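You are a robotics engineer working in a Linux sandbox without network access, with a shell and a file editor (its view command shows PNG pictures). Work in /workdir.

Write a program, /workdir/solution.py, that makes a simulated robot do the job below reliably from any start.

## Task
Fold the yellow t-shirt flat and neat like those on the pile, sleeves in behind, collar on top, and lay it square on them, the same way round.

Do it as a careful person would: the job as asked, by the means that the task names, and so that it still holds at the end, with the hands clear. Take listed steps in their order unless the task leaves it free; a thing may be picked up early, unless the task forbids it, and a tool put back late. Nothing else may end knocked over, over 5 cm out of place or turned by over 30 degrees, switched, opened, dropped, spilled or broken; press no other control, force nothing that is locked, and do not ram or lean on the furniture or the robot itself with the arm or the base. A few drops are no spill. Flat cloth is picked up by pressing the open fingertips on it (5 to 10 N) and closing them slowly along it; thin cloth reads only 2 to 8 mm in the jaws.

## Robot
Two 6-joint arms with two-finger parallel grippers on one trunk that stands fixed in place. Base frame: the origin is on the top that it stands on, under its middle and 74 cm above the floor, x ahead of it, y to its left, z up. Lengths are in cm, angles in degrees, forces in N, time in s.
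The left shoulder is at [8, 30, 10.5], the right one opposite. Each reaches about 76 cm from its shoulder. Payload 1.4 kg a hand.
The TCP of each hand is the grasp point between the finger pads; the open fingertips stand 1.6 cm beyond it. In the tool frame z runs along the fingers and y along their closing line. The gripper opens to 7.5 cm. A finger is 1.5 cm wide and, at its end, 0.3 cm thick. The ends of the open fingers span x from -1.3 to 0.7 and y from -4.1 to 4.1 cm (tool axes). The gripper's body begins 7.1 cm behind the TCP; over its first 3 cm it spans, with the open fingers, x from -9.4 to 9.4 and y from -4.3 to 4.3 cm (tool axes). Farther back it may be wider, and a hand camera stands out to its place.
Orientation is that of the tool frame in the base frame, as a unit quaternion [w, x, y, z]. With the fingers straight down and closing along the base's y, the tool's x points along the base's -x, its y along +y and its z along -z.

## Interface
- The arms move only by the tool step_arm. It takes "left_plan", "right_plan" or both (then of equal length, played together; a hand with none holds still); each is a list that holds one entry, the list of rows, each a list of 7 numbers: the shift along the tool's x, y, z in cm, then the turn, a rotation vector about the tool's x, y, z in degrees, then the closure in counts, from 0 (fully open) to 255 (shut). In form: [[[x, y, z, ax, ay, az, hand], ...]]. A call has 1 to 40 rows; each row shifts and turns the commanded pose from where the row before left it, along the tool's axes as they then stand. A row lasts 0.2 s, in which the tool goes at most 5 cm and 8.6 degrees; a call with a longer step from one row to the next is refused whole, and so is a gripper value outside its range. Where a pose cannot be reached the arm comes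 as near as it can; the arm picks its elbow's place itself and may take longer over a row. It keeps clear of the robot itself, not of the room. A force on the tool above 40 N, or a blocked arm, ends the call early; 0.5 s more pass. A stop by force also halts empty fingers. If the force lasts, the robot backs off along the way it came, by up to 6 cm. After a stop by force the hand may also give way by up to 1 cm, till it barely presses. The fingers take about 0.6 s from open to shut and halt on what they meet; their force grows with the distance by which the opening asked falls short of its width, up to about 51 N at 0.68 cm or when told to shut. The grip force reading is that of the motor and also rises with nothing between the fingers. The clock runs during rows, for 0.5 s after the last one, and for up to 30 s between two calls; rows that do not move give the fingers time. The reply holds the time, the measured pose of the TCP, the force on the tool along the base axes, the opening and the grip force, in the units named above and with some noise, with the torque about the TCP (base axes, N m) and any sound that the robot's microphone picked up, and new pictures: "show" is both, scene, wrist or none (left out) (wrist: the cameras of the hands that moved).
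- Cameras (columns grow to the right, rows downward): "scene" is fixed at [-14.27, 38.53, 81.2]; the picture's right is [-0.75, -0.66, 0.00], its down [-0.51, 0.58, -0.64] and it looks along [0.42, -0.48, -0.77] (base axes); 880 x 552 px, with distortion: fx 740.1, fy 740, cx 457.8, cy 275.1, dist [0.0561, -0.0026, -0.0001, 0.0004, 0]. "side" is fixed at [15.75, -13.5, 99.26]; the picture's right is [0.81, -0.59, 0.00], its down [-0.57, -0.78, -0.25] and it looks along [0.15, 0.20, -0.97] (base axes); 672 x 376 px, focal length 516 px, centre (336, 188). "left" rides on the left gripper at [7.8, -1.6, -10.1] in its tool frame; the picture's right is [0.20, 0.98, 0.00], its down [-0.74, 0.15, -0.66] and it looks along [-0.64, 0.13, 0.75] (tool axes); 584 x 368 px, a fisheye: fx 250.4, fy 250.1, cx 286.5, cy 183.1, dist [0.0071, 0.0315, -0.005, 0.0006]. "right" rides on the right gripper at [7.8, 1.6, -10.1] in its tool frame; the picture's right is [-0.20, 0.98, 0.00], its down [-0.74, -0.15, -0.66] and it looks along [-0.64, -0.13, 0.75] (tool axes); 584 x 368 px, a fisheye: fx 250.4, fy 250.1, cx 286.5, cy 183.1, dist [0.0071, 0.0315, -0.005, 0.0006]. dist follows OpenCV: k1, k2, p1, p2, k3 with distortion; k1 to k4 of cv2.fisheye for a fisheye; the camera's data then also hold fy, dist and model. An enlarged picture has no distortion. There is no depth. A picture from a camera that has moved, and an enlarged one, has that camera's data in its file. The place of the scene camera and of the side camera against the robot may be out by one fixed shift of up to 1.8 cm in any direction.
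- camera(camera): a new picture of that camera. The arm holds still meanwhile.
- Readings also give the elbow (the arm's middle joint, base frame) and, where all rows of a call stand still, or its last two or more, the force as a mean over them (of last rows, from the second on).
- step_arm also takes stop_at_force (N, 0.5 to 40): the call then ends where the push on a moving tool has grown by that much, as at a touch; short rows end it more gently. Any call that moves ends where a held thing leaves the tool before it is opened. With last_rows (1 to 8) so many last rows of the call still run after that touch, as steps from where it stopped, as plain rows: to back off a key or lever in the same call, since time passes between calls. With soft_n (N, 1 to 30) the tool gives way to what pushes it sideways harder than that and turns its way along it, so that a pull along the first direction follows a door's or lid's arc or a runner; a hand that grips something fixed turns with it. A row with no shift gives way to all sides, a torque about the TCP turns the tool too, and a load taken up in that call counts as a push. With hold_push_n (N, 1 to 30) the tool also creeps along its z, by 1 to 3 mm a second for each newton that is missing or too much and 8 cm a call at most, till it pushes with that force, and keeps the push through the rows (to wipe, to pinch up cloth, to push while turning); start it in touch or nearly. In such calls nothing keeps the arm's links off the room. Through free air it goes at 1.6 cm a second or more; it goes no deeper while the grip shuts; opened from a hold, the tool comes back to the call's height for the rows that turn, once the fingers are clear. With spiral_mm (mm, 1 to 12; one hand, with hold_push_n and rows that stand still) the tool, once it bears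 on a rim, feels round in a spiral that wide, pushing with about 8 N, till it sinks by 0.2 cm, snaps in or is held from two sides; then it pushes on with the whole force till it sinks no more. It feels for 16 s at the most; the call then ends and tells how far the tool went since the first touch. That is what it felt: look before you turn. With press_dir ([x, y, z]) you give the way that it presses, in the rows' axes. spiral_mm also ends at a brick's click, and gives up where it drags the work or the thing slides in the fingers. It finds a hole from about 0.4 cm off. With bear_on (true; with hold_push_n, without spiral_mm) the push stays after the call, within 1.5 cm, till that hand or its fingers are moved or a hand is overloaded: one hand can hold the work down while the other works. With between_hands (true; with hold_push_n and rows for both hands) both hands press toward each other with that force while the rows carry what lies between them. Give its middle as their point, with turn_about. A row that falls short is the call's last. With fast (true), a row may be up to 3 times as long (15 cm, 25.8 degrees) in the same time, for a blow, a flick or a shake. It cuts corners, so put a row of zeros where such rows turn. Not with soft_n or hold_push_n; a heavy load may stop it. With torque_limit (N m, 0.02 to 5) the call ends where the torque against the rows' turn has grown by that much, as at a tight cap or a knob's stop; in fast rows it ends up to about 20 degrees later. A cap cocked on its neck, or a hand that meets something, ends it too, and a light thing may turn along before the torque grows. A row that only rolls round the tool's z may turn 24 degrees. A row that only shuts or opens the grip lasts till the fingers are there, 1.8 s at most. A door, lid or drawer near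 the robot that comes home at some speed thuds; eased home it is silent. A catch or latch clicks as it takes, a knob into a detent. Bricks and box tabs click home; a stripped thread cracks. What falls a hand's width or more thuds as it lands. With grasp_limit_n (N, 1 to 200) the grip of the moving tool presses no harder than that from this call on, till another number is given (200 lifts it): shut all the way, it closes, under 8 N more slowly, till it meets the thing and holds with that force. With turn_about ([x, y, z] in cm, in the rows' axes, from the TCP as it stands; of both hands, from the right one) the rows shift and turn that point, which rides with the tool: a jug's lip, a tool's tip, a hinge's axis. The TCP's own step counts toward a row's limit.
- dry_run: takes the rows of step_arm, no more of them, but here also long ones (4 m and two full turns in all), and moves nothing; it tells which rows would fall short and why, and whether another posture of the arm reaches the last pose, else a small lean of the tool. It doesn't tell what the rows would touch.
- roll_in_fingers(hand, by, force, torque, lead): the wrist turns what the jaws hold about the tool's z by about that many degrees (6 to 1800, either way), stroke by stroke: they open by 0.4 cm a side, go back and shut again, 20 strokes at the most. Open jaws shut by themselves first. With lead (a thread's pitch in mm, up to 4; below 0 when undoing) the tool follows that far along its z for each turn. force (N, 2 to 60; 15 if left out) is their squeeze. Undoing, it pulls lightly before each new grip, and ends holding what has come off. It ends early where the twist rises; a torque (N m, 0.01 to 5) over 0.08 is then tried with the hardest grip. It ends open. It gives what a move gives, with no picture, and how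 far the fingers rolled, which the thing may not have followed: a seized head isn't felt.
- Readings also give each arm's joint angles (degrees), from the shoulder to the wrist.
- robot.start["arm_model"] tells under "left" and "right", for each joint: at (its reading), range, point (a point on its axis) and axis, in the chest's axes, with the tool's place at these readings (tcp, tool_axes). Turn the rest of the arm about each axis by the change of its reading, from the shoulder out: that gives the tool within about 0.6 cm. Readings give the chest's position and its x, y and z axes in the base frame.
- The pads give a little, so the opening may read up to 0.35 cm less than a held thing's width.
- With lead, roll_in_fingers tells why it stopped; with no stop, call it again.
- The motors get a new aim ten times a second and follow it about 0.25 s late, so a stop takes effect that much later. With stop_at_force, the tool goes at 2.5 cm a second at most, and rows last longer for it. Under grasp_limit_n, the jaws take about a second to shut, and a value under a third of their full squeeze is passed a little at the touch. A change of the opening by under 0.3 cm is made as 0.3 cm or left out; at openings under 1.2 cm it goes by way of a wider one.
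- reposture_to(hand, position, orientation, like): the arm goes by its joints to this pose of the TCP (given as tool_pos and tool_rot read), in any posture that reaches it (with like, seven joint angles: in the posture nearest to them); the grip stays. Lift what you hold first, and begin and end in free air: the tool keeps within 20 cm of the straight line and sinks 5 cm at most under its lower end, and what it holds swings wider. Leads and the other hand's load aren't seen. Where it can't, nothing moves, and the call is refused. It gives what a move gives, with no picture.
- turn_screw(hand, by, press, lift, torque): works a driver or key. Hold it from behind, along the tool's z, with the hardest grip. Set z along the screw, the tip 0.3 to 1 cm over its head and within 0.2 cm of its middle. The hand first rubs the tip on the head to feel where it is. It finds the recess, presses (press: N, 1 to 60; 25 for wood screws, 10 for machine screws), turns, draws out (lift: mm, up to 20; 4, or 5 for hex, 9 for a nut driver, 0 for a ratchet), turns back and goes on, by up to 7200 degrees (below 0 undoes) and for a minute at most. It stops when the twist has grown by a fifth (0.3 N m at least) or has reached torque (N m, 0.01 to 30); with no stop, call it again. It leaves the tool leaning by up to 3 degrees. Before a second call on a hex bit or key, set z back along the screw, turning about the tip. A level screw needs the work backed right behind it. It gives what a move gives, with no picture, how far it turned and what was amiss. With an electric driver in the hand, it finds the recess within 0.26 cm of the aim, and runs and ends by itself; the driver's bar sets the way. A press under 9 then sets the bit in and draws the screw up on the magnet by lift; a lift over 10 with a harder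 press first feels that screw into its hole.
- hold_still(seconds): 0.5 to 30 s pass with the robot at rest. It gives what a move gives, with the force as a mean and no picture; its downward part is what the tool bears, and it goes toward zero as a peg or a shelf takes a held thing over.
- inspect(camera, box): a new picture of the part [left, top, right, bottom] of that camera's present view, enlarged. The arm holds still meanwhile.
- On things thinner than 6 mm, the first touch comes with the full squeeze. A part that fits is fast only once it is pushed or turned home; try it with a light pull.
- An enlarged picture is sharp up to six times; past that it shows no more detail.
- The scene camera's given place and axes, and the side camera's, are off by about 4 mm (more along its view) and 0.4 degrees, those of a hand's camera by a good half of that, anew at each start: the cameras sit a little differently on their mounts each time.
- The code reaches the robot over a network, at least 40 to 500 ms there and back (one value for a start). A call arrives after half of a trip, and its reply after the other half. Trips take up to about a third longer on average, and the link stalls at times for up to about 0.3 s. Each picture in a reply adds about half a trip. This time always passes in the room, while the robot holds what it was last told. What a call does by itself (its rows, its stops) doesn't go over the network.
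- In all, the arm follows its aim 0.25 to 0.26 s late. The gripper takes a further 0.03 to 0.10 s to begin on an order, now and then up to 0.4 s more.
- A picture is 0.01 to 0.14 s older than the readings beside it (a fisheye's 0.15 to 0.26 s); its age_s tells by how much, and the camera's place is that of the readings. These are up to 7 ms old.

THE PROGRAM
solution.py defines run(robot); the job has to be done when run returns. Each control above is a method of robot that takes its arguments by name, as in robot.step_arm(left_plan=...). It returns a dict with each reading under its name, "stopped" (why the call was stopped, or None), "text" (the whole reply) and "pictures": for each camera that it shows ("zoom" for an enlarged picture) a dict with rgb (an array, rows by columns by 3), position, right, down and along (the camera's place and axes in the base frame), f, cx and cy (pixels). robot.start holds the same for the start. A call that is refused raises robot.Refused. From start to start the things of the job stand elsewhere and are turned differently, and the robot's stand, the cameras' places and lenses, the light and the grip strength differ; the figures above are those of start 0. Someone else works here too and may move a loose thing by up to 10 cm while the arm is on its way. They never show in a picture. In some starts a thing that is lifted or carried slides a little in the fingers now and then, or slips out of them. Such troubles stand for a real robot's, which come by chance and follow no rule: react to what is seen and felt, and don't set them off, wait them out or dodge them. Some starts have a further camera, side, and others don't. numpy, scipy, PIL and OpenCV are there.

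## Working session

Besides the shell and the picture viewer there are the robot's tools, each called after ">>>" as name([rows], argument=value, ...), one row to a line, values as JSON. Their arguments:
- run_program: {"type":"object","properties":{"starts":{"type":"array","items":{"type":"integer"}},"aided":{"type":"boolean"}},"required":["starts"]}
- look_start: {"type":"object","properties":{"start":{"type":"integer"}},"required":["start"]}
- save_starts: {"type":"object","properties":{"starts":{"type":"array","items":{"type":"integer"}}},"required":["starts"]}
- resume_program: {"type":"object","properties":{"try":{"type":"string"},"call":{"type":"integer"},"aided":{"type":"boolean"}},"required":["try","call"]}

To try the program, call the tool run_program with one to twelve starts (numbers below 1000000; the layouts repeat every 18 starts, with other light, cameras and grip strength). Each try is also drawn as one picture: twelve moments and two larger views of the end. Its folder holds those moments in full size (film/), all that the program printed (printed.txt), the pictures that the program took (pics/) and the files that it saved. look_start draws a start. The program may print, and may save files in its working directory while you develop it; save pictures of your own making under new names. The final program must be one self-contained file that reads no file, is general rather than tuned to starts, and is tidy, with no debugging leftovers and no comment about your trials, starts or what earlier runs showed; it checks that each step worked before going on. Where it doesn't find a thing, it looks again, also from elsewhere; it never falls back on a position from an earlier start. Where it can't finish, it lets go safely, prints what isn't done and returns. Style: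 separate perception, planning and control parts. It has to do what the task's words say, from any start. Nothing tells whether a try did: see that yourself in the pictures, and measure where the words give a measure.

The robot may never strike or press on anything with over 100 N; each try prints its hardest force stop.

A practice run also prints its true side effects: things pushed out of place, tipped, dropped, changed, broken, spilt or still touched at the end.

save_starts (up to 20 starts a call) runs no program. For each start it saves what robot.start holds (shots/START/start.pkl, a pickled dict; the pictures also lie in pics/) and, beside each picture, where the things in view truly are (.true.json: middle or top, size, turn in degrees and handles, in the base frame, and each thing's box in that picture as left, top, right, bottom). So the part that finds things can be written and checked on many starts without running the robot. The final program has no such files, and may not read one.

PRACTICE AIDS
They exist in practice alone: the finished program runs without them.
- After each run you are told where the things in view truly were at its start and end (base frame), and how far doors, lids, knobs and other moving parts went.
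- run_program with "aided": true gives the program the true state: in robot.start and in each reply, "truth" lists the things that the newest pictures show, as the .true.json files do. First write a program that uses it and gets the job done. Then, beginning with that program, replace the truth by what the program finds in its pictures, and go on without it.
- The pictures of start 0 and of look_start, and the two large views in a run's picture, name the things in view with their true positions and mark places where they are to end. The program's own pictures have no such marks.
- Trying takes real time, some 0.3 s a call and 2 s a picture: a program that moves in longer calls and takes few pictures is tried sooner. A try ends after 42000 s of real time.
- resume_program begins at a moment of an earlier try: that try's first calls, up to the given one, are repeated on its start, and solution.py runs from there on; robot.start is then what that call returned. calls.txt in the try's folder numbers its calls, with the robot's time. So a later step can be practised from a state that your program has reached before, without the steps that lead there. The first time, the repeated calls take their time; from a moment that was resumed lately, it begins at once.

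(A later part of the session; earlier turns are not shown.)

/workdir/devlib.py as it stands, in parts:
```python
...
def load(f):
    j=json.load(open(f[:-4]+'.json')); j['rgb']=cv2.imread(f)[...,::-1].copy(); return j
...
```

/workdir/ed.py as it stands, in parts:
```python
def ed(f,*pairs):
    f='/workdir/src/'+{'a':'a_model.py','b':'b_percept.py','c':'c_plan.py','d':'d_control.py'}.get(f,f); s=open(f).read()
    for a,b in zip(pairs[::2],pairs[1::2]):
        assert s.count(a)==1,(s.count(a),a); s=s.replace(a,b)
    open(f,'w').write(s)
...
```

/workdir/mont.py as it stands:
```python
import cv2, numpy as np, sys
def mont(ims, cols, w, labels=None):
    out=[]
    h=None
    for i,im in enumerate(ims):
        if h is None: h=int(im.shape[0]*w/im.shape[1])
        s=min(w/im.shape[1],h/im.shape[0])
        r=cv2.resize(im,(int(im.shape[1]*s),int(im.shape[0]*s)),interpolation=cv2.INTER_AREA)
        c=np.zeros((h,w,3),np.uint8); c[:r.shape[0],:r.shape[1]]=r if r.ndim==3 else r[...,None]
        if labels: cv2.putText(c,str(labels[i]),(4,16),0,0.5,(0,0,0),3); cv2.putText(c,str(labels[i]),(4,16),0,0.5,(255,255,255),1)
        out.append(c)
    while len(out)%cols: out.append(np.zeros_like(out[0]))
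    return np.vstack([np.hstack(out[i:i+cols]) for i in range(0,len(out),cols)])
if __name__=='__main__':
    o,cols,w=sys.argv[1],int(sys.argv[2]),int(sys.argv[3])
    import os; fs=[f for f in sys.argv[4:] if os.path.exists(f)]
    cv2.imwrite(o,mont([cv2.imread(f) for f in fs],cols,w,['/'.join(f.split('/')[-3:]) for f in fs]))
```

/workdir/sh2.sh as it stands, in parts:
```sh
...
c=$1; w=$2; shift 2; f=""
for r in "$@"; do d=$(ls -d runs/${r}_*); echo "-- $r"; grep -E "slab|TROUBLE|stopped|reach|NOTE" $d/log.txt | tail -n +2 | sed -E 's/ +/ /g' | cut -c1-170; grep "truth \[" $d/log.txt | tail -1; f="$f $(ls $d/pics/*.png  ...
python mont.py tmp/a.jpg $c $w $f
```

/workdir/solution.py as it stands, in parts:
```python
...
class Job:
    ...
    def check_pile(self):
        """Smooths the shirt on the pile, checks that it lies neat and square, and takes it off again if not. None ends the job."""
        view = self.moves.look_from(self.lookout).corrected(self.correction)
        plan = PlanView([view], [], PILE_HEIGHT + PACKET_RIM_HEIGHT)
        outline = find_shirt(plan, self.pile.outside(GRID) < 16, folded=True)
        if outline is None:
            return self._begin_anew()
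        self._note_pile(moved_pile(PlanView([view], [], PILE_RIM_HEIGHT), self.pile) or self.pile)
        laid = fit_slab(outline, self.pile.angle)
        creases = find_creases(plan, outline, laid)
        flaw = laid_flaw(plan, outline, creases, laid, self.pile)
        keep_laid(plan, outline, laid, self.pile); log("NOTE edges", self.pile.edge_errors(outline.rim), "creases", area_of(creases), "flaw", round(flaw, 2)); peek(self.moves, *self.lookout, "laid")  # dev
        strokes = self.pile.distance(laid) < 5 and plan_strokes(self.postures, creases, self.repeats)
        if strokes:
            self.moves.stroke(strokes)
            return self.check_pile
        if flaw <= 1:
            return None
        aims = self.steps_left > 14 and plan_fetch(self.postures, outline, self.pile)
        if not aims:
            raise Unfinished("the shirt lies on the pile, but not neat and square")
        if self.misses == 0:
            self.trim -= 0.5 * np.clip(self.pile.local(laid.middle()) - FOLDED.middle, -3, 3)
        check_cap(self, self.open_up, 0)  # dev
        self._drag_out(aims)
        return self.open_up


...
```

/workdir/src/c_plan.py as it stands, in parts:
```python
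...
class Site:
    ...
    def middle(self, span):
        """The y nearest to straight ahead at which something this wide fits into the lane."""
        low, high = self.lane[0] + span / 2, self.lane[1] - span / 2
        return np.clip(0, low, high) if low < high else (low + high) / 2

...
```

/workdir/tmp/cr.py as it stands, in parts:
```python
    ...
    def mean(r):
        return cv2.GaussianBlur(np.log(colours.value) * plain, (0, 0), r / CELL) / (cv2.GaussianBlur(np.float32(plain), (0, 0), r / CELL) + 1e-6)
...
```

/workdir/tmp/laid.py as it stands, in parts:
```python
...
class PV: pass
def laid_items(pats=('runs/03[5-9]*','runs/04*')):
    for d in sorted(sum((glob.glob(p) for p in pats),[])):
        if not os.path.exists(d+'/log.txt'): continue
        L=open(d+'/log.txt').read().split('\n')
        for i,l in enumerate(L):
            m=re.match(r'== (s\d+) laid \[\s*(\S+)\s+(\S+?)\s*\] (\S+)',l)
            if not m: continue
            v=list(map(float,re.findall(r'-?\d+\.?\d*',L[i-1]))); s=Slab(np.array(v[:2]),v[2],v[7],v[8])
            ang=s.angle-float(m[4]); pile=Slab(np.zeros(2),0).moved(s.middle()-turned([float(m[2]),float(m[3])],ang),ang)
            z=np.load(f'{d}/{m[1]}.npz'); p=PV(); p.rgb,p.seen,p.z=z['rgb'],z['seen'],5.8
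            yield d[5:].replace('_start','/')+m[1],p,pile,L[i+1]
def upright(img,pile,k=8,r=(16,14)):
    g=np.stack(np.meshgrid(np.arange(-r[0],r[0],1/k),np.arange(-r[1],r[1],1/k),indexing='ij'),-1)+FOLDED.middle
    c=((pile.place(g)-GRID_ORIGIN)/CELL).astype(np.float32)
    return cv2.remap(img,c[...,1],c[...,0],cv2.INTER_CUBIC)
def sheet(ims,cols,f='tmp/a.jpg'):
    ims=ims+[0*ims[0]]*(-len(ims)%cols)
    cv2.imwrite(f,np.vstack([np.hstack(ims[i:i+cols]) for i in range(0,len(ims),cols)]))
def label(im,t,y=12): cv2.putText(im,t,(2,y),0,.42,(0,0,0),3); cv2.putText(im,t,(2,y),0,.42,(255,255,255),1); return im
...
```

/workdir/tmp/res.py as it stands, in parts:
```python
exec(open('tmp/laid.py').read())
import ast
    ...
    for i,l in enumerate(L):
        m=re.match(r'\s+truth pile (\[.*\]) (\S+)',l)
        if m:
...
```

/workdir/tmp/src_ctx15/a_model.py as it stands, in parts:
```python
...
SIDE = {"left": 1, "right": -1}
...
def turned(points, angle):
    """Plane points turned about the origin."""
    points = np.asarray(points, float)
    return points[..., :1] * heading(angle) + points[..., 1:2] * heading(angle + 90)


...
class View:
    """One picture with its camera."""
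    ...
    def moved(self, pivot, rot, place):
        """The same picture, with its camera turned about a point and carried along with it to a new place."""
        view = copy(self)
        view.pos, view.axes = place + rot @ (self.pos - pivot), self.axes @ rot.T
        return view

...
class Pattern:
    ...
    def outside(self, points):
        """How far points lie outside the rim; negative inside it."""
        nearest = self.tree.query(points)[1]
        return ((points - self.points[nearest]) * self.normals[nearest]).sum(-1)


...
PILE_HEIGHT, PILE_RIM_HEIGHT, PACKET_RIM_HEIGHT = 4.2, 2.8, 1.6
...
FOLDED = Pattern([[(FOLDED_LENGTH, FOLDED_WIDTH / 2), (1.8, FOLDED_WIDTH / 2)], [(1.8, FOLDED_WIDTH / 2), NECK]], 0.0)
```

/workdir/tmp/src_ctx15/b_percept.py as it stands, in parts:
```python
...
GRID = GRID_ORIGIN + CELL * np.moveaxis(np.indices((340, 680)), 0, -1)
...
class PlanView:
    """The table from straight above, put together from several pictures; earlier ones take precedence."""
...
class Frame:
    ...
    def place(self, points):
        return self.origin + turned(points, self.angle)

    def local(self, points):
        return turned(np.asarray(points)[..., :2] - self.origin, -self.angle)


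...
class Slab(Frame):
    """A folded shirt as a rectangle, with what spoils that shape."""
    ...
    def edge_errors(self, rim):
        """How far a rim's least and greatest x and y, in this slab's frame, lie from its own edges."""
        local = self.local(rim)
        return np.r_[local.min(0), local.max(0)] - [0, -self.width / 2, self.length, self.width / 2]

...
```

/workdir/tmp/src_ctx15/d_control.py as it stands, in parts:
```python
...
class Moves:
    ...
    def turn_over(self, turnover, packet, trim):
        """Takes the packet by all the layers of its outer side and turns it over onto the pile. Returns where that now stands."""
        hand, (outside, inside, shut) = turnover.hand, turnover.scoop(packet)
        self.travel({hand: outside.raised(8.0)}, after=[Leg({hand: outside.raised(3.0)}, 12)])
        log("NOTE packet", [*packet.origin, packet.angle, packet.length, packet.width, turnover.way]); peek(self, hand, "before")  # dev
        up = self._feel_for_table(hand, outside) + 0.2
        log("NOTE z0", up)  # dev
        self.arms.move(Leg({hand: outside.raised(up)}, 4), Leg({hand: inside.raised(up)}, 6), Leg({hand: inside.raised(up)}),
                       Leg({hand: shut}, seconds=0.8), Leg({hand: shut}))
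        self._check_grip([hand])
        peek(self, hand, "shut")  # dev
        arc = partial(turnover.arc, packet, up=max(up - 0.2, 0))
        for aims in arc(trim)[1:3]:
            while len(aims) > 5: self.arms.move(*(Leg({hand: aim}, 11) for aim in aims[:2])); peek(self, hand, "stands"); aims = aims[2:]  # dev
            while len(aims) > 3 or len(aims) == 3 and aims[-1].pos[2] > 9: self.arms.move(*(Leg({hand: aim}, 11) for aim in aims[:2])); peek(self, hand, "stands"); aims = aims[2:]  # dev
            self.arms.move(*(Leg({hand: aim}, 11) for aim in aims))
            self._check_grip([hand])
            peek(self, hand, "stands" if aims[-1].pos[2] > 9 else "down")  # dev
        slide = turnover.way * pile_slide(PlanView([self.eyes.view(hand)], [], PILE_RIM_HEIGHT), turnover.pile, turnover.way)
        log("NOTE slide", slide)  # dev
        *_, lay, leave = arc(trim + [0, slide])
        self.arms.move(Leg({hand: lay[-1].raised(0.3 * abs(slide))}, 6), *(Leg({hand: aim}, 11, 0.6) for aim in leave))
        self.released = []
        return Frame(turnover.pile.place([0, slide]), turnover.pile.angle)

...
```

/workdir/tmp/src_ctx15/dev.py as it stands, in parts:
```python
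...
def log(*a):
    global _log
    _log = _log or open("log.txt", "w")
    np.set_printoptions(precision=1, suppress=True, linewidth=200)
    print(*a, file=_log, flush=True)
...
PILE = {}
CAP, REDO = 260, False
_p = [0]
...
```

```bash
cd /workdir && cat > tmp/q5.py <<'EOF'
exec(open('tmp/laid.py').read())
import ast
rows=[]
for d in sorted(glob.glob('runs/03[3-9]_*')+glob.glob('runs/04*')):
    if not os.path.exists(d+'/log.txt'): continue
    L=open(d+'/log.txt').read().split('\n'); S=int(d.split('start')[1].split('_')[0]); st={}
    for i,l in enumerate(L):
        m=re.match(r'\s+truth pile (\[.*\]) (\S+)',l)
        if m: pile=Slab(np.zeros(2),0).moved(np.array(eval(m[1])[:2]),float(m[2])-90)
        m=re.match(r'== s\d+ pile (\d+ \S+ )?\[(.*?)\] (\S+)',l)
        if m: st['look' if m[1] else 'close']=np.r_[np.array(m[2].split(),float),float(m[3])]; st.setdefault('close0',None if m[1] else st['close']) if not m[1] else 0
        if 'ON PILE' in l: T=ast.literal_eval(l[l.index('{'):])
        if l.startswith('NOTE packet'):
            v=eval(l[12:]); pk=Slab(np.array(v[:2]),*v[2:5]); st['pk']=turned(pk.middle()-np.array(T['corners'])[:,:2].mean(0),-pile.angle); st['w']=pk.width; st['p0']=pile; st['pkT']=pile.local(np.array(T['corners']))
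        if l.startswith('NOTE z0'): st['z0']=float(l.split()[2])
        if l.startswith('NOTE slide'): st['slide']=float(l.split()[2])
        m=re.match(r'== h \d+ (down|shut) tip \[(.*)\] (\S+)',l)
        if m and 'p0' in st: st[m[1]]=st['p0'].local(np.array(m[2].split(),float))
        if 'ON PILE' in l and ' laid ' in L[i-1] and 'down' in st:
            c=pile.local(np.array(T['centre']))-FOLDED.middle; e=pile.edge_errors(np.array(T['corners'])); pm=st['p0'].local(pile.middle())-FOLDED.middle
            edge=np.sort(st['pkT'][:,1])[:2].mean()
            seen=re.match(r'== (s\d+) laid (\[.*?\])',L[i-1])[2]
            print(f"{d[5:8]}/{S:<4d} L{S%18:<2d} look {st.get('look')} close {st.get('close')} pk {st['pk']} w {st['w']:.1f} depth {st['shut'][1]-edge:.1f} down {st['down'][1]:.1f} sl {st.get('slide',0):.1f} pile {pm[1]:.1f} -> c {c} box {(e[:2]+e[2:])/2} seen {seen}")
            rows.append((S%18,*st.get('look',[np.nan]*3),*st.get('close',[np.nan]*3),*st['pk'],st['shut'][1]-edge,st['down'][1],*(c+pm)))
            st.pop('down')
np.save('tmp/q5.npy',rows)
EOF
python tmp/q5.py
```

```text
039/55   L1  look [ 0.1 -0.8  2.6] close [-0.1  0.8  2.1] pk [-0.6  0. ] w 19.8 depth 6.5 down 5.0 sl 0.0 pile 1.4 -> c [ 2.9 -1.7] box [ 2.6 -1.3] seen [1.2 0.2]
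039/61   L7  look [0.9 0.8 3.5] close [-0.4  1.3  4.1] pk [-0.1 -0. ] w 19.5 depth 6.5 down 4.8 sl 0.0 pile 0.0 -> c [2.3 0.2] box [ 2.2 -0.7] seen [ 1.3 -0.1]
040/72   L0  look [0.8 2.6 1.3] close [0.2 1.7 0.4] pk [ 0.3 -0.2] w 19.9 depth 6.5 down 6.0 sl 0.0 pile -0.0 -> c [0.3 0.9] box [-0.2  1.1] seen [-0.7  0.6]
040/74   L2  look [-0.7  1.2  0.3] close [ 0.  1. -0.] pk [0.2 0.3] w 18.3 depth 6.3 down 4.1 sl 0.0 pile -0.0 -> c [1.2 1.3] box [0.9 1.7] seen [-0.4  1. ]
040/75   L3  look [ 1.2 -1.2  3.2] close [0.1 1.  5.5] pk [-0.1 -0.3] w 19.1 depth 6.5 down 4.7 sl 0.0 pile 0.1 -> c [1.  0.9] box [0.9 0.7] seen [-0.7  1.5]
040/77   L5  look [-0.5  1.7  5.7] close [-2.1  1.7  4.4] pk [-0.9  0.7] w 18.7 depth 6.8 down 5.1 sl 0.0 pile 0.0 -> c [0.3 0.8] box [0.6 0.7] seen [-1.   0.8]
040/79   L7  look [1.2 0.7 3.1] close [-0.5  0.9  3. ] pk [-0.6 -0.8] w 18.9 depth 5.9 down 4.2 sl 0.0 pile 1.3 -> c [ 2.3 -1.9] box [ 0.4 -2.3] seen [ 0.7 -0.3]
040/83   L11 look [-0.9  0.3  0.7] close [-0.3  0.5 -0.1] pk [0.  0.1] w 19.1 depth 5.8 down 4.3 sl 0.0 pile 0.2 -> c [1.9 0.1] box [ 0.9 -0.3] seen [ 0.4 -0.4]
040/99   L9  look [ 0.8  0.5 -0.3] close [1.1 0.5 1.5] pk [ 0.3 -0.1] w 18.8 depth 6.4 down 4.3 sl 0.0 pile -0.0 -> c [1.1 0.2] box [0.3 0.7] seen [-0.9 -0. ]
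041/102  L12 look [0.1 1.2 3. ] close [-0.7  1.1  2.2] pk [0.1 0.3] w 18.7 depth 5.1 down 4.3 sl 0.0 pile -0.0 -> c [1.4 1.2] box [-0.3  0.8] seen [-0.   0.7]
041/103  L13 look [-0.7  1.3 -0.8] close [-1.   0.5  0.4] pk [0.4 0.7] w 18.1 depth 6.6 down 8.7 sl 0.0 pile 0.0 -> c [1.3 6.5] box [0.9 6.3] seen [-2.8  5.3]
041/104  L14 look [ 1.7 -2.8  2.5] close [ 0.2 -0.6  3.6] pk [-1.  -0.3] w 19.1 depth 5.4 down 2.8 sl 0.0 pile 2.3 -> c [ 1.6 -3.2] box [ 1.1 -2.9] seen [-1.9 -1.1]
041/106  L16 look [ 2.   1.2 -2.1] close [ 1.   0.5 -2.8] pk [ 0.4 -1.7] w 20.4 depth 2.3 down 5.1 sl 0.0 pile 0.0 -> c [ 1.4 -0.1] box [1.2 0.4] seen [-0.5 -0.1]
041/115  L7  look [1.  1.  3.4] close [-0.2  1.4  2.9] pk [0.7 0.4] w 19.7 depth 5.7 down 5.4 sl 0.0 pile 0.0 -> c [2.3 0.1] box [ 1.4 -0.4] seen [ 1.  -0.5]
041/92   L2  look [-0.1  1.   0.7] close [-0.2  0.6  0.8] pk [ 0.2 -0.2] w 18.7 depth 5.3 down 3.8 sl 0.0 pile 1.0 -> c [ 0.3 -0.4] box [-0.7  0.4] seen [-2.  -0.1]
041/93   L3  look [ 1.1 -1.3  2.5] close [-0.   0.8  5.4] pk [ 0.4 -0.9] w 18.8 depth 3.7 down 4.3 sl 0.0 pile 0.4 -> c [ 0.5 -0.4] box [ 0.7 -0.5] seen [-1.4  0.2]
043/121  L13 look [-1.5 -1.   2.9] close [-0.6  0.7  0.5] pk [0.4 0.2] w 19.7 depth 5.6 down 5.2 sl 0.0 pile 0.1 -> c [1.4 1.4] box [1.2 1.7] seen [-0.   1.3]
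043/122  L14 look [ 1.5 -2.7  0.5] close [ 0.4 -0.3  3.1] pk [-0.7 -0.6] w 18.5 depth 5.4 down 3.0 sl 1.1 pile 1.7 -> c [1.7 0.2] box [ 1.4 -0.3] seen [0.5 0.5]
043/130  L4  look [-1.1  1.7  2.6] close [-0.3  1.1 -0.7] pk [ 0.1 -0.1] w 18.7 depth 6.2 down 5.0 sl 0.0 pile -0.0 -> c [1.1 0.6] box [0.3 1.3] seen [-0.5  0.8]
043/133  L7  look [1.4 2.  2. ] close [-0.5  1.2  4.3] pk [-0.5 -0.1] w 19.7 depth 5.1 down 4.8 sl 0.0 pile 0.0 -> c [ 0.9 -0.5] box [ 0.9 -1.5] seen [-0.4 -1. ]
043/135  L9  look [ 0.5  0.6 -0.7] close [1.4 0.5 1.3] pk [1.2 0.5] w 18.5 depth 5.4 down 3.6 sl 3.0 pile 3.1 -> c [ 0.7 -2.3] box [-1.1 -1.6] seen [-1.2 -2.3]
043/151  L7  look [1.6 0.9 3.5] close [-0.8  1.4  4.7] pk [-0.3  0.3] w 19.5 depth 5.7 down 4.9 sl 3.0 pile 2.1 -> c [1.3 1.3] box [ 0.6 -0.1] seen [-1.4  0.5]
043/153  L9  look [ 1.   1.3 -1.1] close [1.3 0.8 0.7] pk [ 1.1 -0.1] w 19.2 depth 4.4 down 4.1 sl 0.0 pile -0.0 -> c [0.9 1.5] box [0.8 1.4] seen [-0.7  1. ]
043/169  L7  look [-0.7  2.3  2.8] close [-0.2  1.9  3.7] pk [-0.2  0.6] w 19.6 depth 5.8 down 5.2 sl 0.0 pile 0.0 -> c [1.4 0.2] box [1.4 0.1] seen [ 0.5 -0.1]
043/171  L9  look [ 0.9  1.4 -0.7] close [1.1 0.9 0.8] pk [0.3 0.2] w 18.4 depth 5.6 down 4.0 sl 0.0 pile -0.0 -> c [1. 0.] box [ 0.5 -0.7] seen [-1.1 -0.3]
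043/187  L7  look [0.1 2.8 2.4] close [-0.3  1.   4.2] pk [ 0.5 -0.1] w 19.0 depth 4.9 down 3.8 sl 3.0 pile 3.1 -> c [2.1 1.9] box [2.3 0.8] seen [-1.  -0.4]
043/205  L7  look [0.  2.6 2.4] close [-0.4  0.9  3.4] pk [-0.5 -0.4] w 18.9 depth 5.1 down 4.2 sl 1.1 pile 0.4 -> c [2.4 0.2] box [1.8 0.6] seen [-0.  -1.1]
043/223  L7  look [-0.2  2.   1.4] close [-0.2  1.6  2.6] pk [-0.3 -0.4] w 19.4 depth 4.6 down 4.8 sl 3.0 pile 3.4 -> c [2.9 3.2] box [2.4 3. ] seen [0.4 0.5]
046/189  L9  look [ 0.6  1.  -0.8] close [ 1.5  0.7 -0. ] pk [0.5 0. ] w 19.2 depth 5.8 down 3.5 sl 0.0 pile -0.0 -> c [ 0.2 -0.6] box [-0.4 -0.4] seen [-1.4 -0.6]
046/207  L9  look [ 0.8  1.1 -0.3] close [1.3 0.6 0.9] pk [ 1.2 -0.6] w 19.0 depth 4.2 down 3.5 sl 0.5 pile 0.3 -> c [0.8 0.3] box [-0.5 -0.3] seen [-1.1 -0.1]
046/225  L9  look [ 0.9  0.9 -0.2] close [1.1 0.6 0.6] pk [-0.2  0.1] w 20.1 depth 5.4 down 3.6 sl 1.8 pile 1.7 -> c [-1.7 -2.7] box [-3.1 -2.4] seen [-2.8 -2.3]
046/241  L7  look [-0.1  2.4  2.1] close [-0.5  1.2  4. ] pk [-0.8 -0.5] w 19.2 depth 5.0 down 3.5 sl 0.0 pile 0.1 -> c [ 2.2 -1.3] box [ 1.8 -2.1] seen [ 1.1 -1.6]
046/259  L7  look [1.6 2.  2.1] close [-0.5  1.3  4. ] pk [-0.5 -0.1] w 18.9 depth 5.5 down 3.3 sl 0.0 pile 0.0 -> c [ 3.  -1.6] box [ 2.8 -0.9] seen [ 1. -2.]
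046/277  L7  look [-0.   2.2  2.4] close [-0.3  1.4  3.4] pk [-0.3 -0.3] w 19.4 depth 5.3 down 4.2 sl 0.0 pile 0.0 -> c [ 3.1 -0.9] box [ 2.9 -0.6] seen [ 1.7 -1.3]
046/313  L7  look [0.2 2.2 2.3] close [-0.4  1.   4.2] pk [ 0.2 -0.1] w 19.3 depth 5.1 down 3.5 sl 0.0 pile 0.0 -> c [ 2.  -0.3] box [ 1.1 -0.8] seen [ 1.1 -0.9]
046/331  L7  look [0.2 2.1 2.4] close [-0.5  1.2  4.3] pk [ 0.5 -0.2] w 19.2 depth 4.5 down 3.8 sl 1.1 pile 0.5 -> c [ 2.3 -0. ] box [1.6 0.2] seen [ 0.5 -0.8]
046/89   L17 look [-0.6  4.5  2.7] close [-0.6  3.1 -0.8] pk [0.3 1.4] w 20.1 depth 7.0 down 6.7 sl 0.0 pile -0.0 -> c [1.5 2. ] box [1.5 1.1] seen [0.1 1.6]
046/96   L6  look [ 0.5 -1.7  0.6] close [-0.1 -0.   1.6] pk [-0.6 -0.1] w 19.2 depth 5.4 down 2.8 sl 0.0 pile 0.0 -> c [ 1.2 -1.4] box [ 0.8 -1.3] seen [-0.1 -1.6]
```

```bash
cd /workdir && grep -E "^== s[0-9]+ (pile|close)|correction" runs/046_start89/log.txt runs/046_start96/log.txt | cut -c1-150; grep -E "^== s[0-9]+ pile" runs/046_start98/log.txt; python mont.py tmp/a.jpg 4 440 runs/046_start89/s01.jpg runs/046_start89/s02.jpg runs/046_start89/s18.jpg runs/046_start89/s22.jpg runs/046_start96/s01.jpg runs/046_start96/s02.jpg runs/046_start96/s16.jpg runs/046_start96/s20.jpg; ls runs/046_start89/pics | head -20; ls runs/046_start89/pics | wc -l
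```

```text
runs/046_start89/log.txt:== s01 pile 53 0.75 [-0.6  4.3] 2.0 []
runs/046_start89/log.txt:== s02 pile [-0.5  3.1] -0.7 []
runs/046_start89/log.txt:NOTE correction [ 1.3 -9.3 -3.1 -6.7 -2.2  2.1]
runs/046_start89/log.txt:== s17 pile 55 0.80 [-0.6  4.5] 2.7 []
runs/046_start89/log.txt:== s18 pile [-0.6  3.1] -0.8 []
runs/046_start89/log.txt:NOTE correction [-0.9 -6.7 -3.8 -4.8 -0.9  2. ]
runs/046_start89/log.txt:== s19 close []
runs/046_start89/log.txt:== s20 close []
runs/046_start89/log.txt:== s21 close []
runs/046_start89/log.txt:== s22 close []
runs/046_start96/log.txt:== s01 pile 54 0.75 [ 0.5 -1.7] 0.7 []
runs/046_start96/log.txt:== s02 pile [0. 0.] 1.3 []
runs/046_start96/log.txt:NOTE correction [ 2.  -7.1 -0.3 -6.6 -0.1  1.5]
runs/046_start96/log.txt:== s17 pile 53 0.74 [ 0.5 -1.7] 0.6 []
runs/046_start96/log.txt:== s18 pile [-0.1 -0. ] 1.6 []
runs/046_start96/log.txt:NOTE correction [ 0.8 -7.2 -0.2 -6.7  0.8  1.4]
runs/046_start96/log.txt:== s19 close []
runs/046_start96/log.txt:== s20 close []
== s01 pile 58 0.89 [3.6 3.2] 0.8 []
== s02 pile [1.6 2.5] 0.8 []
== s03 pile [1.6 2.5] 1.3 []
000_left.json
000_left.png
000_right.json
000_right.png
000_scene.json
000_scene.png
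000_side.json
000_side.png
001_left.json
001_left.png
002_right.json
002_right.png
003_side.json
003_side.png
004_scene.json
004_scene.png
006_side.json
006_side.png
007_scene.json
007_scene.png
134
```

View /workdir/tmp/a.jpg

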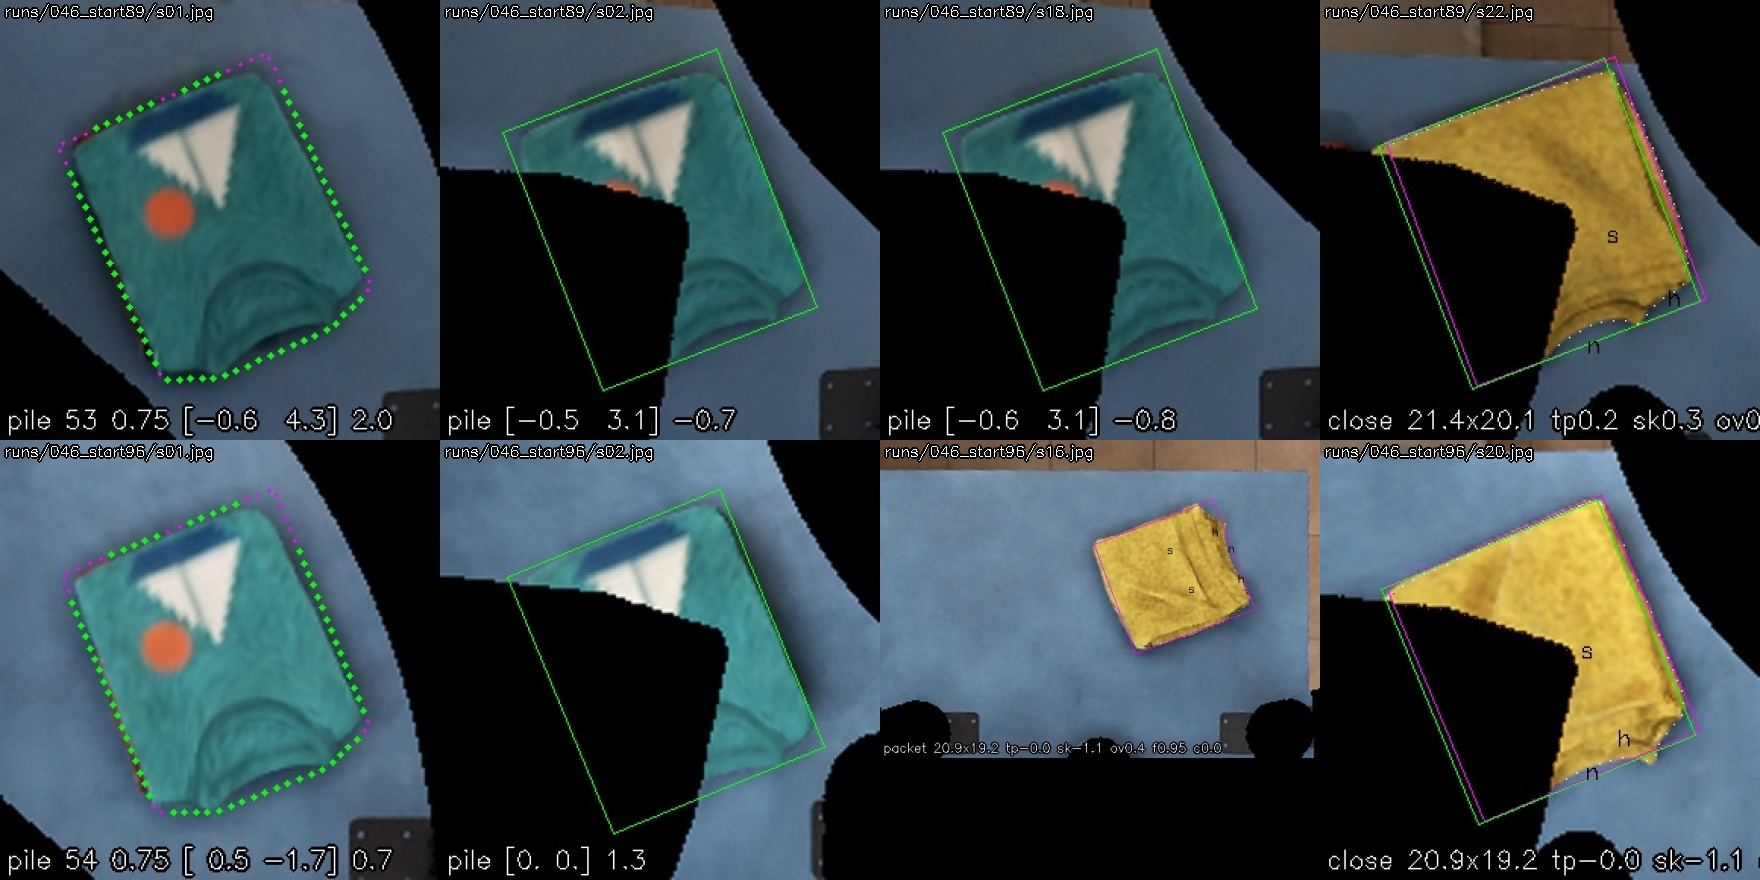

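```bash
cd /workdir && cat > tmp/q6.py <<'EOF'
exec(open('tmp/laid.py').read())
import ast
def pics(d): return sorted(f for f in glob.glob(d+'/pics/*.png') if not os.path.basename(f).startswith('000'))
def downs():
  for d in sorted(glob.glob('runs/039_*')+glob.glob('runs/04[0136]*')):
    L=open(d+'/log.txt').read().split('\n'); S=int(d.split('start')[1].split('_')[0]); st={}; F=pics(d)
    for i,l in enumerate(L):
        m=re.match(r'\s+picture (\d+) (\w+)',l)
        if m: pic=int(m[1]); cam=m[2]
        m=re.match(r'\s+truth pile (\[.*\]) (\S+)',l)
        if m: pile=Slab(np.zeros(2),0).moved(np.array(eval(m[1])[:2]),float(m[2])-90)
        m=re.match(r'== s\d+ pile \[(.*?)\] (\S+)',l)
        if m: st['close']=np.array(m[1].split(),float); st['seen']=pile.moved(pile.place(FOLDED.middle+st['close']),pile.angle+float(m[2]))
        if l.startswith('NOTE packet'): v=eval(l[12:]); st['w']=v[4]; st['way']=v[5]; st['p0']=pile; st['slide']=0
        if l.startswith('NOTE slide'): st['slide']=float(l.split()[2])
        m=re.match(r'== h \d+ (down|shut|stands|before) tip \[(.*)\] (\S+)',l)
        if m: st[m[1]]=np.array(m[2].split(),float),F[pic-1],pile; assert cam in F[pic-1]
        if 'ON PILE' in l and ' laid ' in L[i-1] and 'down' in st:
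            T=ast.literal_eval(l[l.index('{'):]); st['c']=pile.local(np.array(T['centre']))-FOLDED.middle; st['e']=pile.edge_errors(np.array(T['corners']))
            st['cam']=cam; st['d']=d
            yield f"{d[5:8]}/{S} L{S%18}",dict(st); st.pop('down')
def hand_view(st,tag):
    tip,f,pile=st[tag]; v=View(load(f)); v0=View(load(st['d']+f"/pics/000_{st['cam']}.png"))
    A=np.array([[.2*SIDE[st['cam']],.98,0],[-.74,.15*SIDE[st['cam']],-.66],[-.64,.13*SIDE[st['cam']],.75]])
    R=Rotation.from_matrix(v.axes.T@A).as_matrix()
    return v,tip,R
if sys.argv[0].endswith('q6.py'):
  ims=[]
  for n,st in downs():
    if 'L7' in n: continue
    v,tip,R=hand_view(st,'down'); p=PlanView([v],[],PILE_RIM_HEIGHT); im=p.rgb[...,::-1].copy()
    for s,c in ((st['seen'],(0,255,0)),(st['down'][2],(0,0,255))): im[abs(s.outside(GRID))<0.12]=c
    im=upright(im,st['seen'],7,(17,18)); label(im,n); label(im,f"c {st['c'][1]:.1f} sl {st['slide']:.1f}",230); ims.append(im)
  sheet(ims,7)
EOF
python tmp/q6.py
```

```text
(no output)
```

View /workdir/tmp/a.jpg

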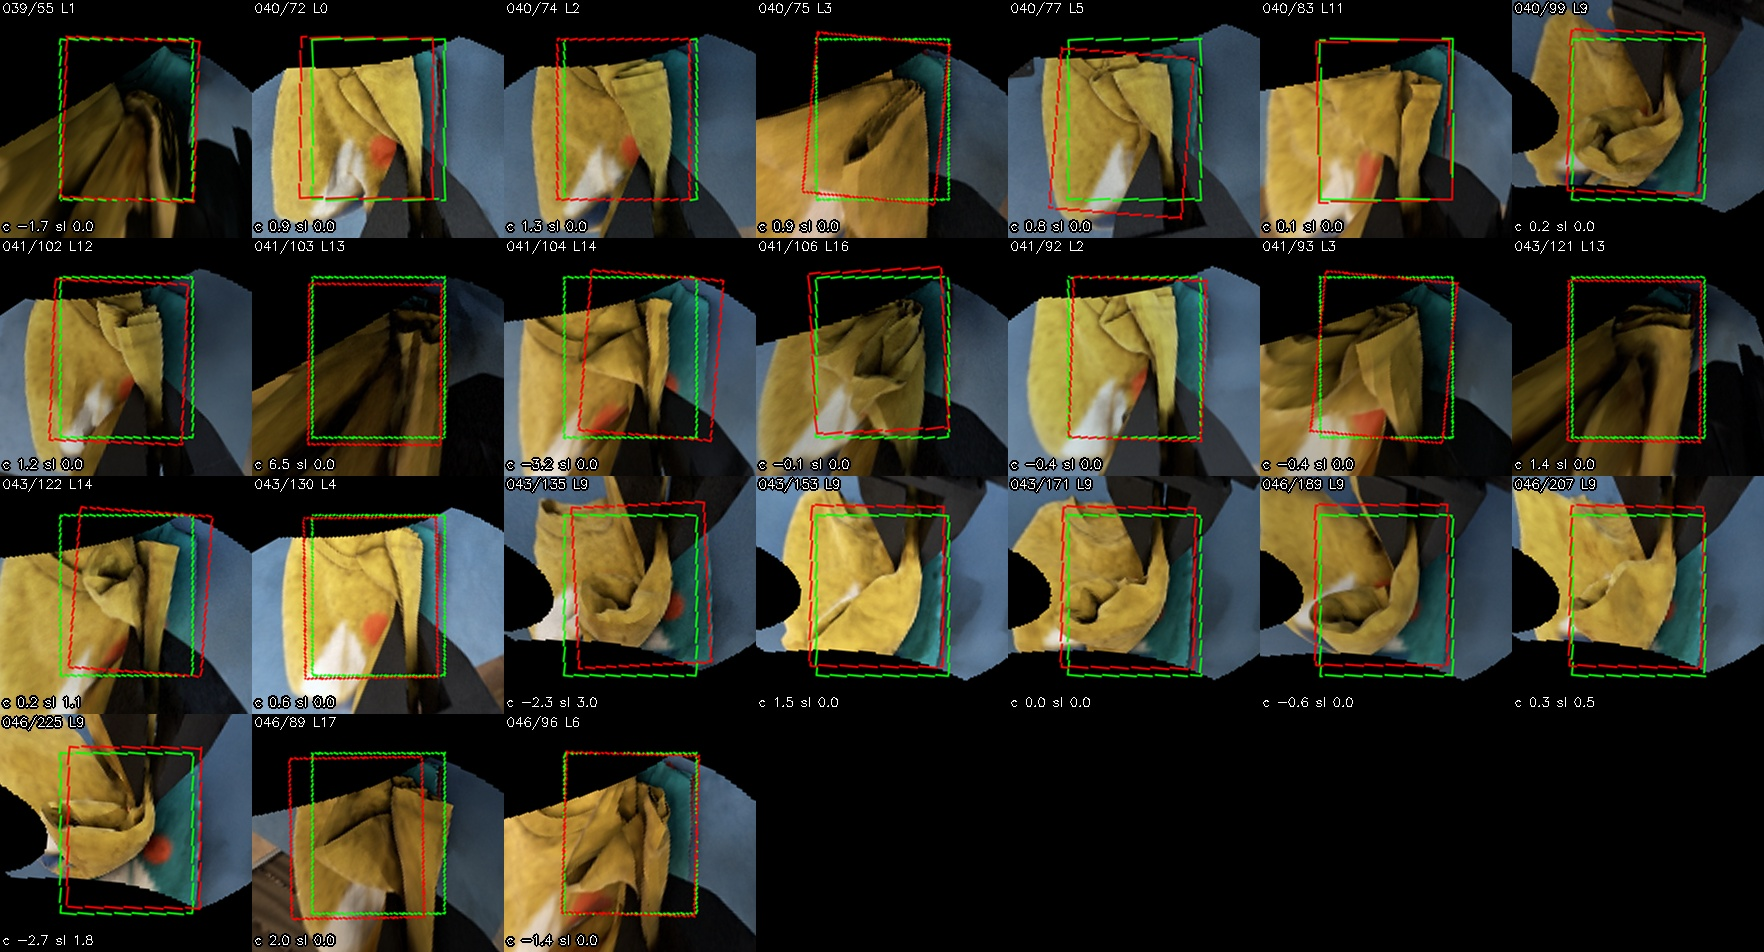

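```bash
cd /workdir && ls runs/046_start331 runs/046_start331/film; python mont.py tmp/a.jpg 3 584 runs/046_start331/h0[1-9].jpg
```

```text
runs/046_start331:
calls.txt
film
film.png
h01.jpg
h02.jpg
h03.jpg
h04.jpg
h05.jpg
h06.jpg
h07.jpg
h08.jpg
h09.jpg
h10.jpg
h11.jpg
h12.jpg
log.txt
pics
printed.txt
s01.jpg
s01.npz
s02.jpg
s02.npz
s03.jpg
s03.npz
s04.jpg
s04.npz
s05.jpg
s05.npz
s06.jpg
s06.npz
s07.jpg
s07.npz
s08.jpg
s08.npz
s09.jpg
s09.npz
s10.jpg
s10.npz
s11.jpg
s11.npz
s12.jpg
s12.npz
s13.jpg
s13.npz
s14.jpg
s14.npz
s15.jpg
s15.npz
s16.jpg
s16.npz
s17.jpg
s17.npz
s18.jpg
s18.npz
s19.jpg
s19.npz
s20.jpg
s20.npz
s21.jpg
s21.npz
s22.jpg
s22.npz
s23.jpg
s23.npz
s24.jpg
s24.npz
s25.jpg
s25.npz
solution.py

runs/046_start331/film:
00_0s.png
01_11s.png
02_26s.png
03_43s.png
04_66s.png
05_89s.png
06_121s.png
07_141s.png
08_167s.png
09_208s.png
10_246s.png
11_313s.png
```

View /workdir/tmp/a.jpg

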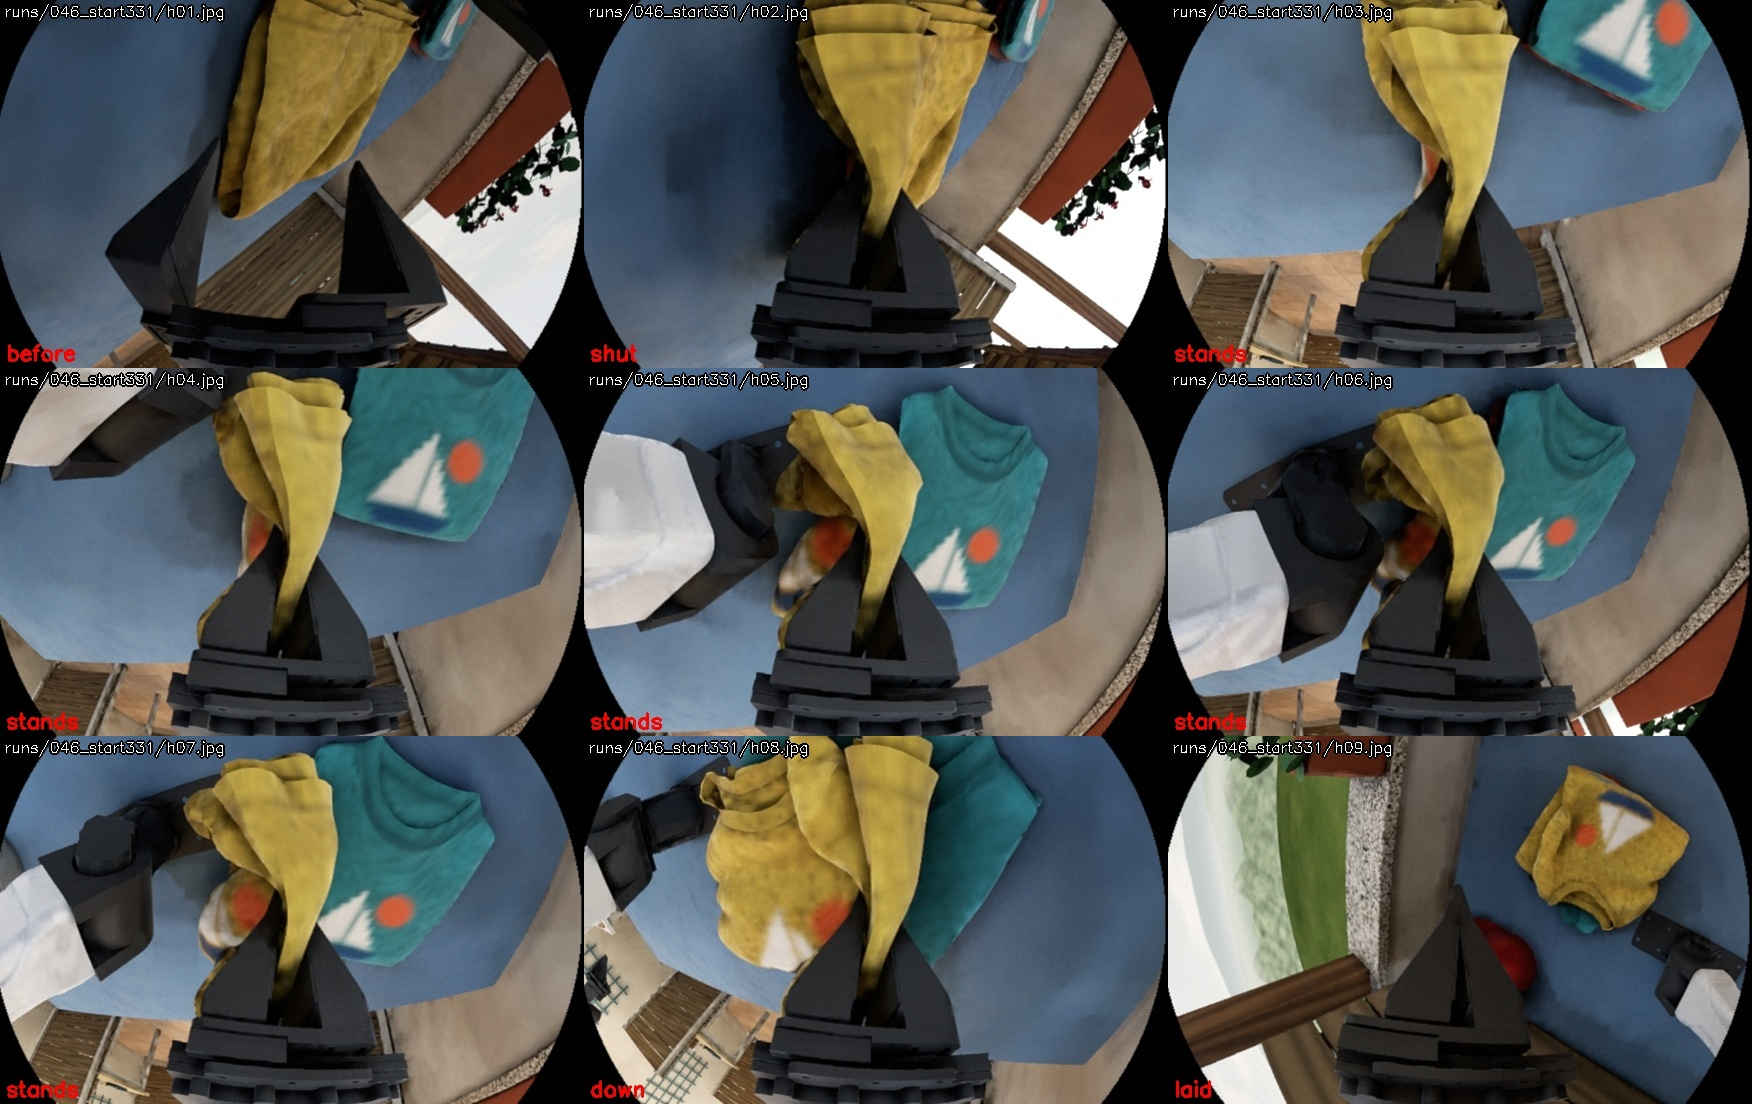

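View /workdir/runs/046_start277/film.png

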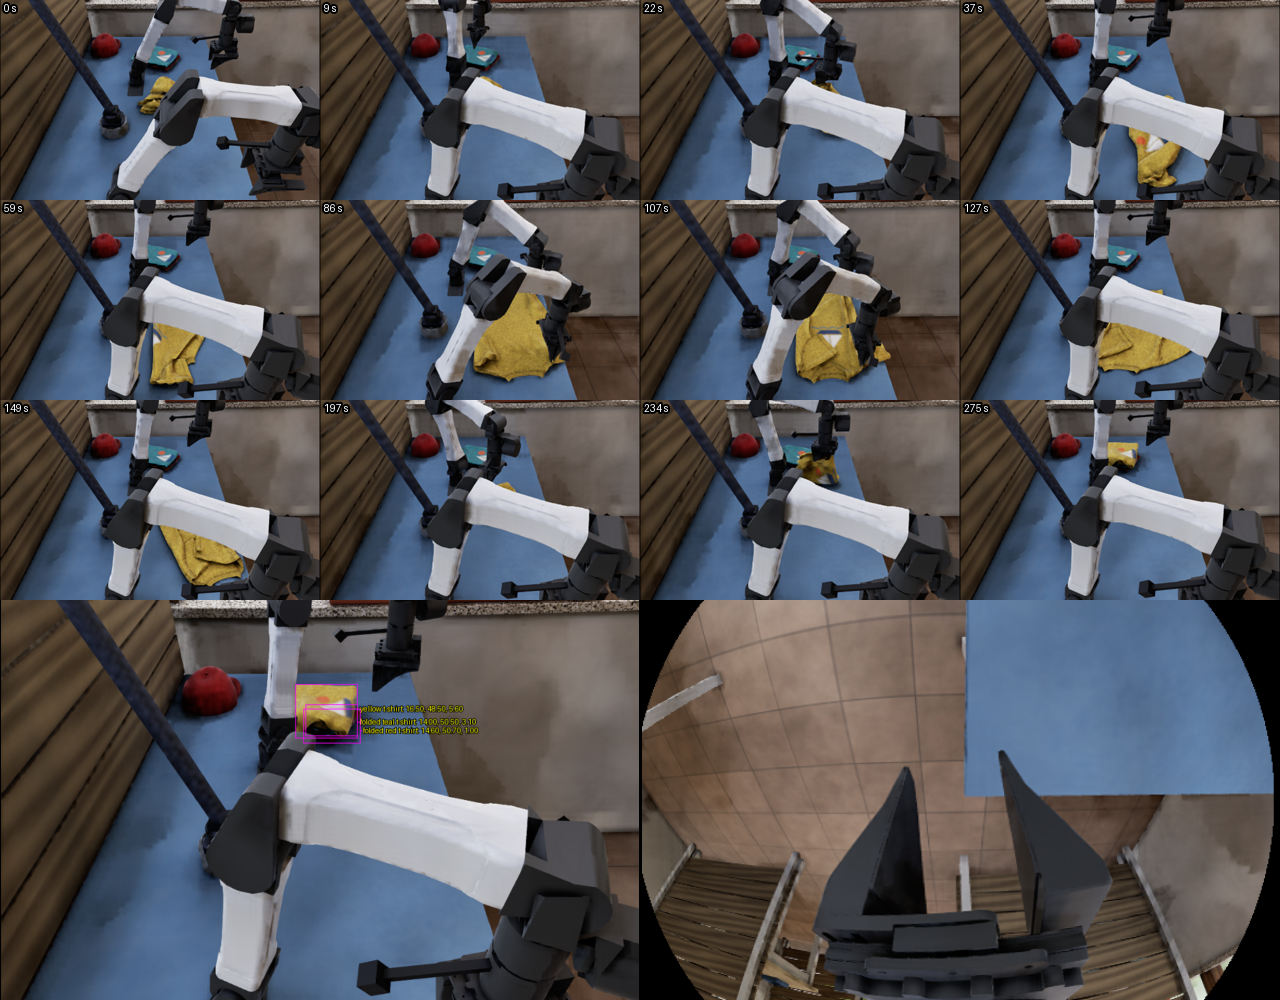

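```bash
cd /workdir && grep -n -A22 "def _stand\|def arc" tmp/src_ctx14/c_plan.py | head -60; grep VARIANT runs/043_start153/solution.py; cat > tmp/e1.py <<'EOF'
from ed import *
ed('d', '''        if flaw <= 1:
            return None
''', '''        flaw = max(flaw, forced())  # dev
        if flaw <= 1:
            return None
''')
EOF
PYTHONPATH=. python tmp/e1.py && sed -i 's/^CAP, REDO = 260, False/CAP, REDO = 560, True/' src/dev.py && cat >> src/dev.py <<'EOF'
FORCE = [1.1]
def forced(): return FORCE.pop() if FORCE else 0
EOF
python build.py && python - <<'EOF'
used=set(list(range(0,12))+list(range(13,17))+list(range(18,57))+[61,63,67,72,74,75,76,77,79,81,83,84,85,88,92,93,94,95,97,99,102,103,104,106,107,115,117,121,122,130,133,135,151,153,169,171,187,205,223,241,259,277,295,313,331,189,207,225,98,89,96])
print([next(s for s in range(108+l,1000,18) if s not in used) for l in (8,10,15,17,6,1,13,14,16,12,5,4)])
EOF
```

```text
609:    def arc(self, packet, trim=(0.0, 0.0), up=0.0):
610-        """The cost and the aims with which the hand stands the packet up and draws it along the pile's side, lays it over, and leaves.
611-
612-        The packet is to land by trim (in the pile's frame) from where it would otherwise; the fingers stay higher by up.
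613-        Its lower edge trails as it is drawn along, so the hand goes over the mark and comes back."""
614-        x, y = self.pile.local(self.scoop(packet)[-1].pos) * [1, self.way] - [self.pile.length / 2, 0]
615-        slide = self.pile.length / 2 + trim[0] - self.pile.local(packet.middle())[0]
616-        end = np.array([x + slide, packet.width / 2 - SCOOP_DEPTH + self.way * trim[1]])
617-        over, tilt = np.clip(0.3 * slide, -2, 2), np.clip(2 * slide, -20, 20)
618-        footprint = replace(packet, width=7.0).moved(self.pile.place([self.pile.length / 2, self.way * -14.3]), self.pile.angle)
619-        if self.postures.site.has_room(footprint):
620-            along = [(x, -17.0, 9.2, 10), (end[0] + over, -16.5, 9.4, 10, 0, tilt / 2), (end[0] + over / 2, -13.0, 11.2, -5)]
621-        else:
622-            z, over = VARIANT[0], np.clip(0.4 * slide, VARIANT[1], 2)
623-            along = [(x, -14.5, 11.0, 0), *((x + share * (slide + over), -13.0, z, 0, 0, tilt) for share in (0.2, 0.5, 0.75, 1.0)),
624-                     (end[0] + np.clip(over, -1, 1), -13.0, z, 0)]
625-        off = np.array([-np.tan(np.radians(self.skew)), 1.0])
626-        lay = [(along[-1][0], -8.5, 11.6, -20), (end[0], -3.5, 10.4, -35), (*end - [0, 3], 7.8 + up, -50), (*end, 6.1 + up, -60)]
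627-        leave = [(*end + 1.5 * off, 6.7 + up, -60, 3.0), (*end + 9 * off, 6.9 + up, -60, 3.0), (*end + 9 * off, 13.0, -30, 3.0)]
628-        costs, aims = zip(self._eased([(x, y + 3, 6.0, 22), *along], aheads=range(5)), self._eased(lay + leave, tilts=(0, -10, 10)))
629-        return max(costs), aims[0], aims[1][:len(lay)], aims[1][len(lay):]
630-
631-    def cost(self, packet):
            z, over = VARIANT[0], np.clip(0.4 * slide, VARIANT[1], 2)
VARIANT = [(11.5, -7), (13.0, -7), (10.5, -7)][start_number() // 18 % 3]
[116, 118, 123, 125, 114, 109, 139, 140, 124, 120, 113, 112]
```

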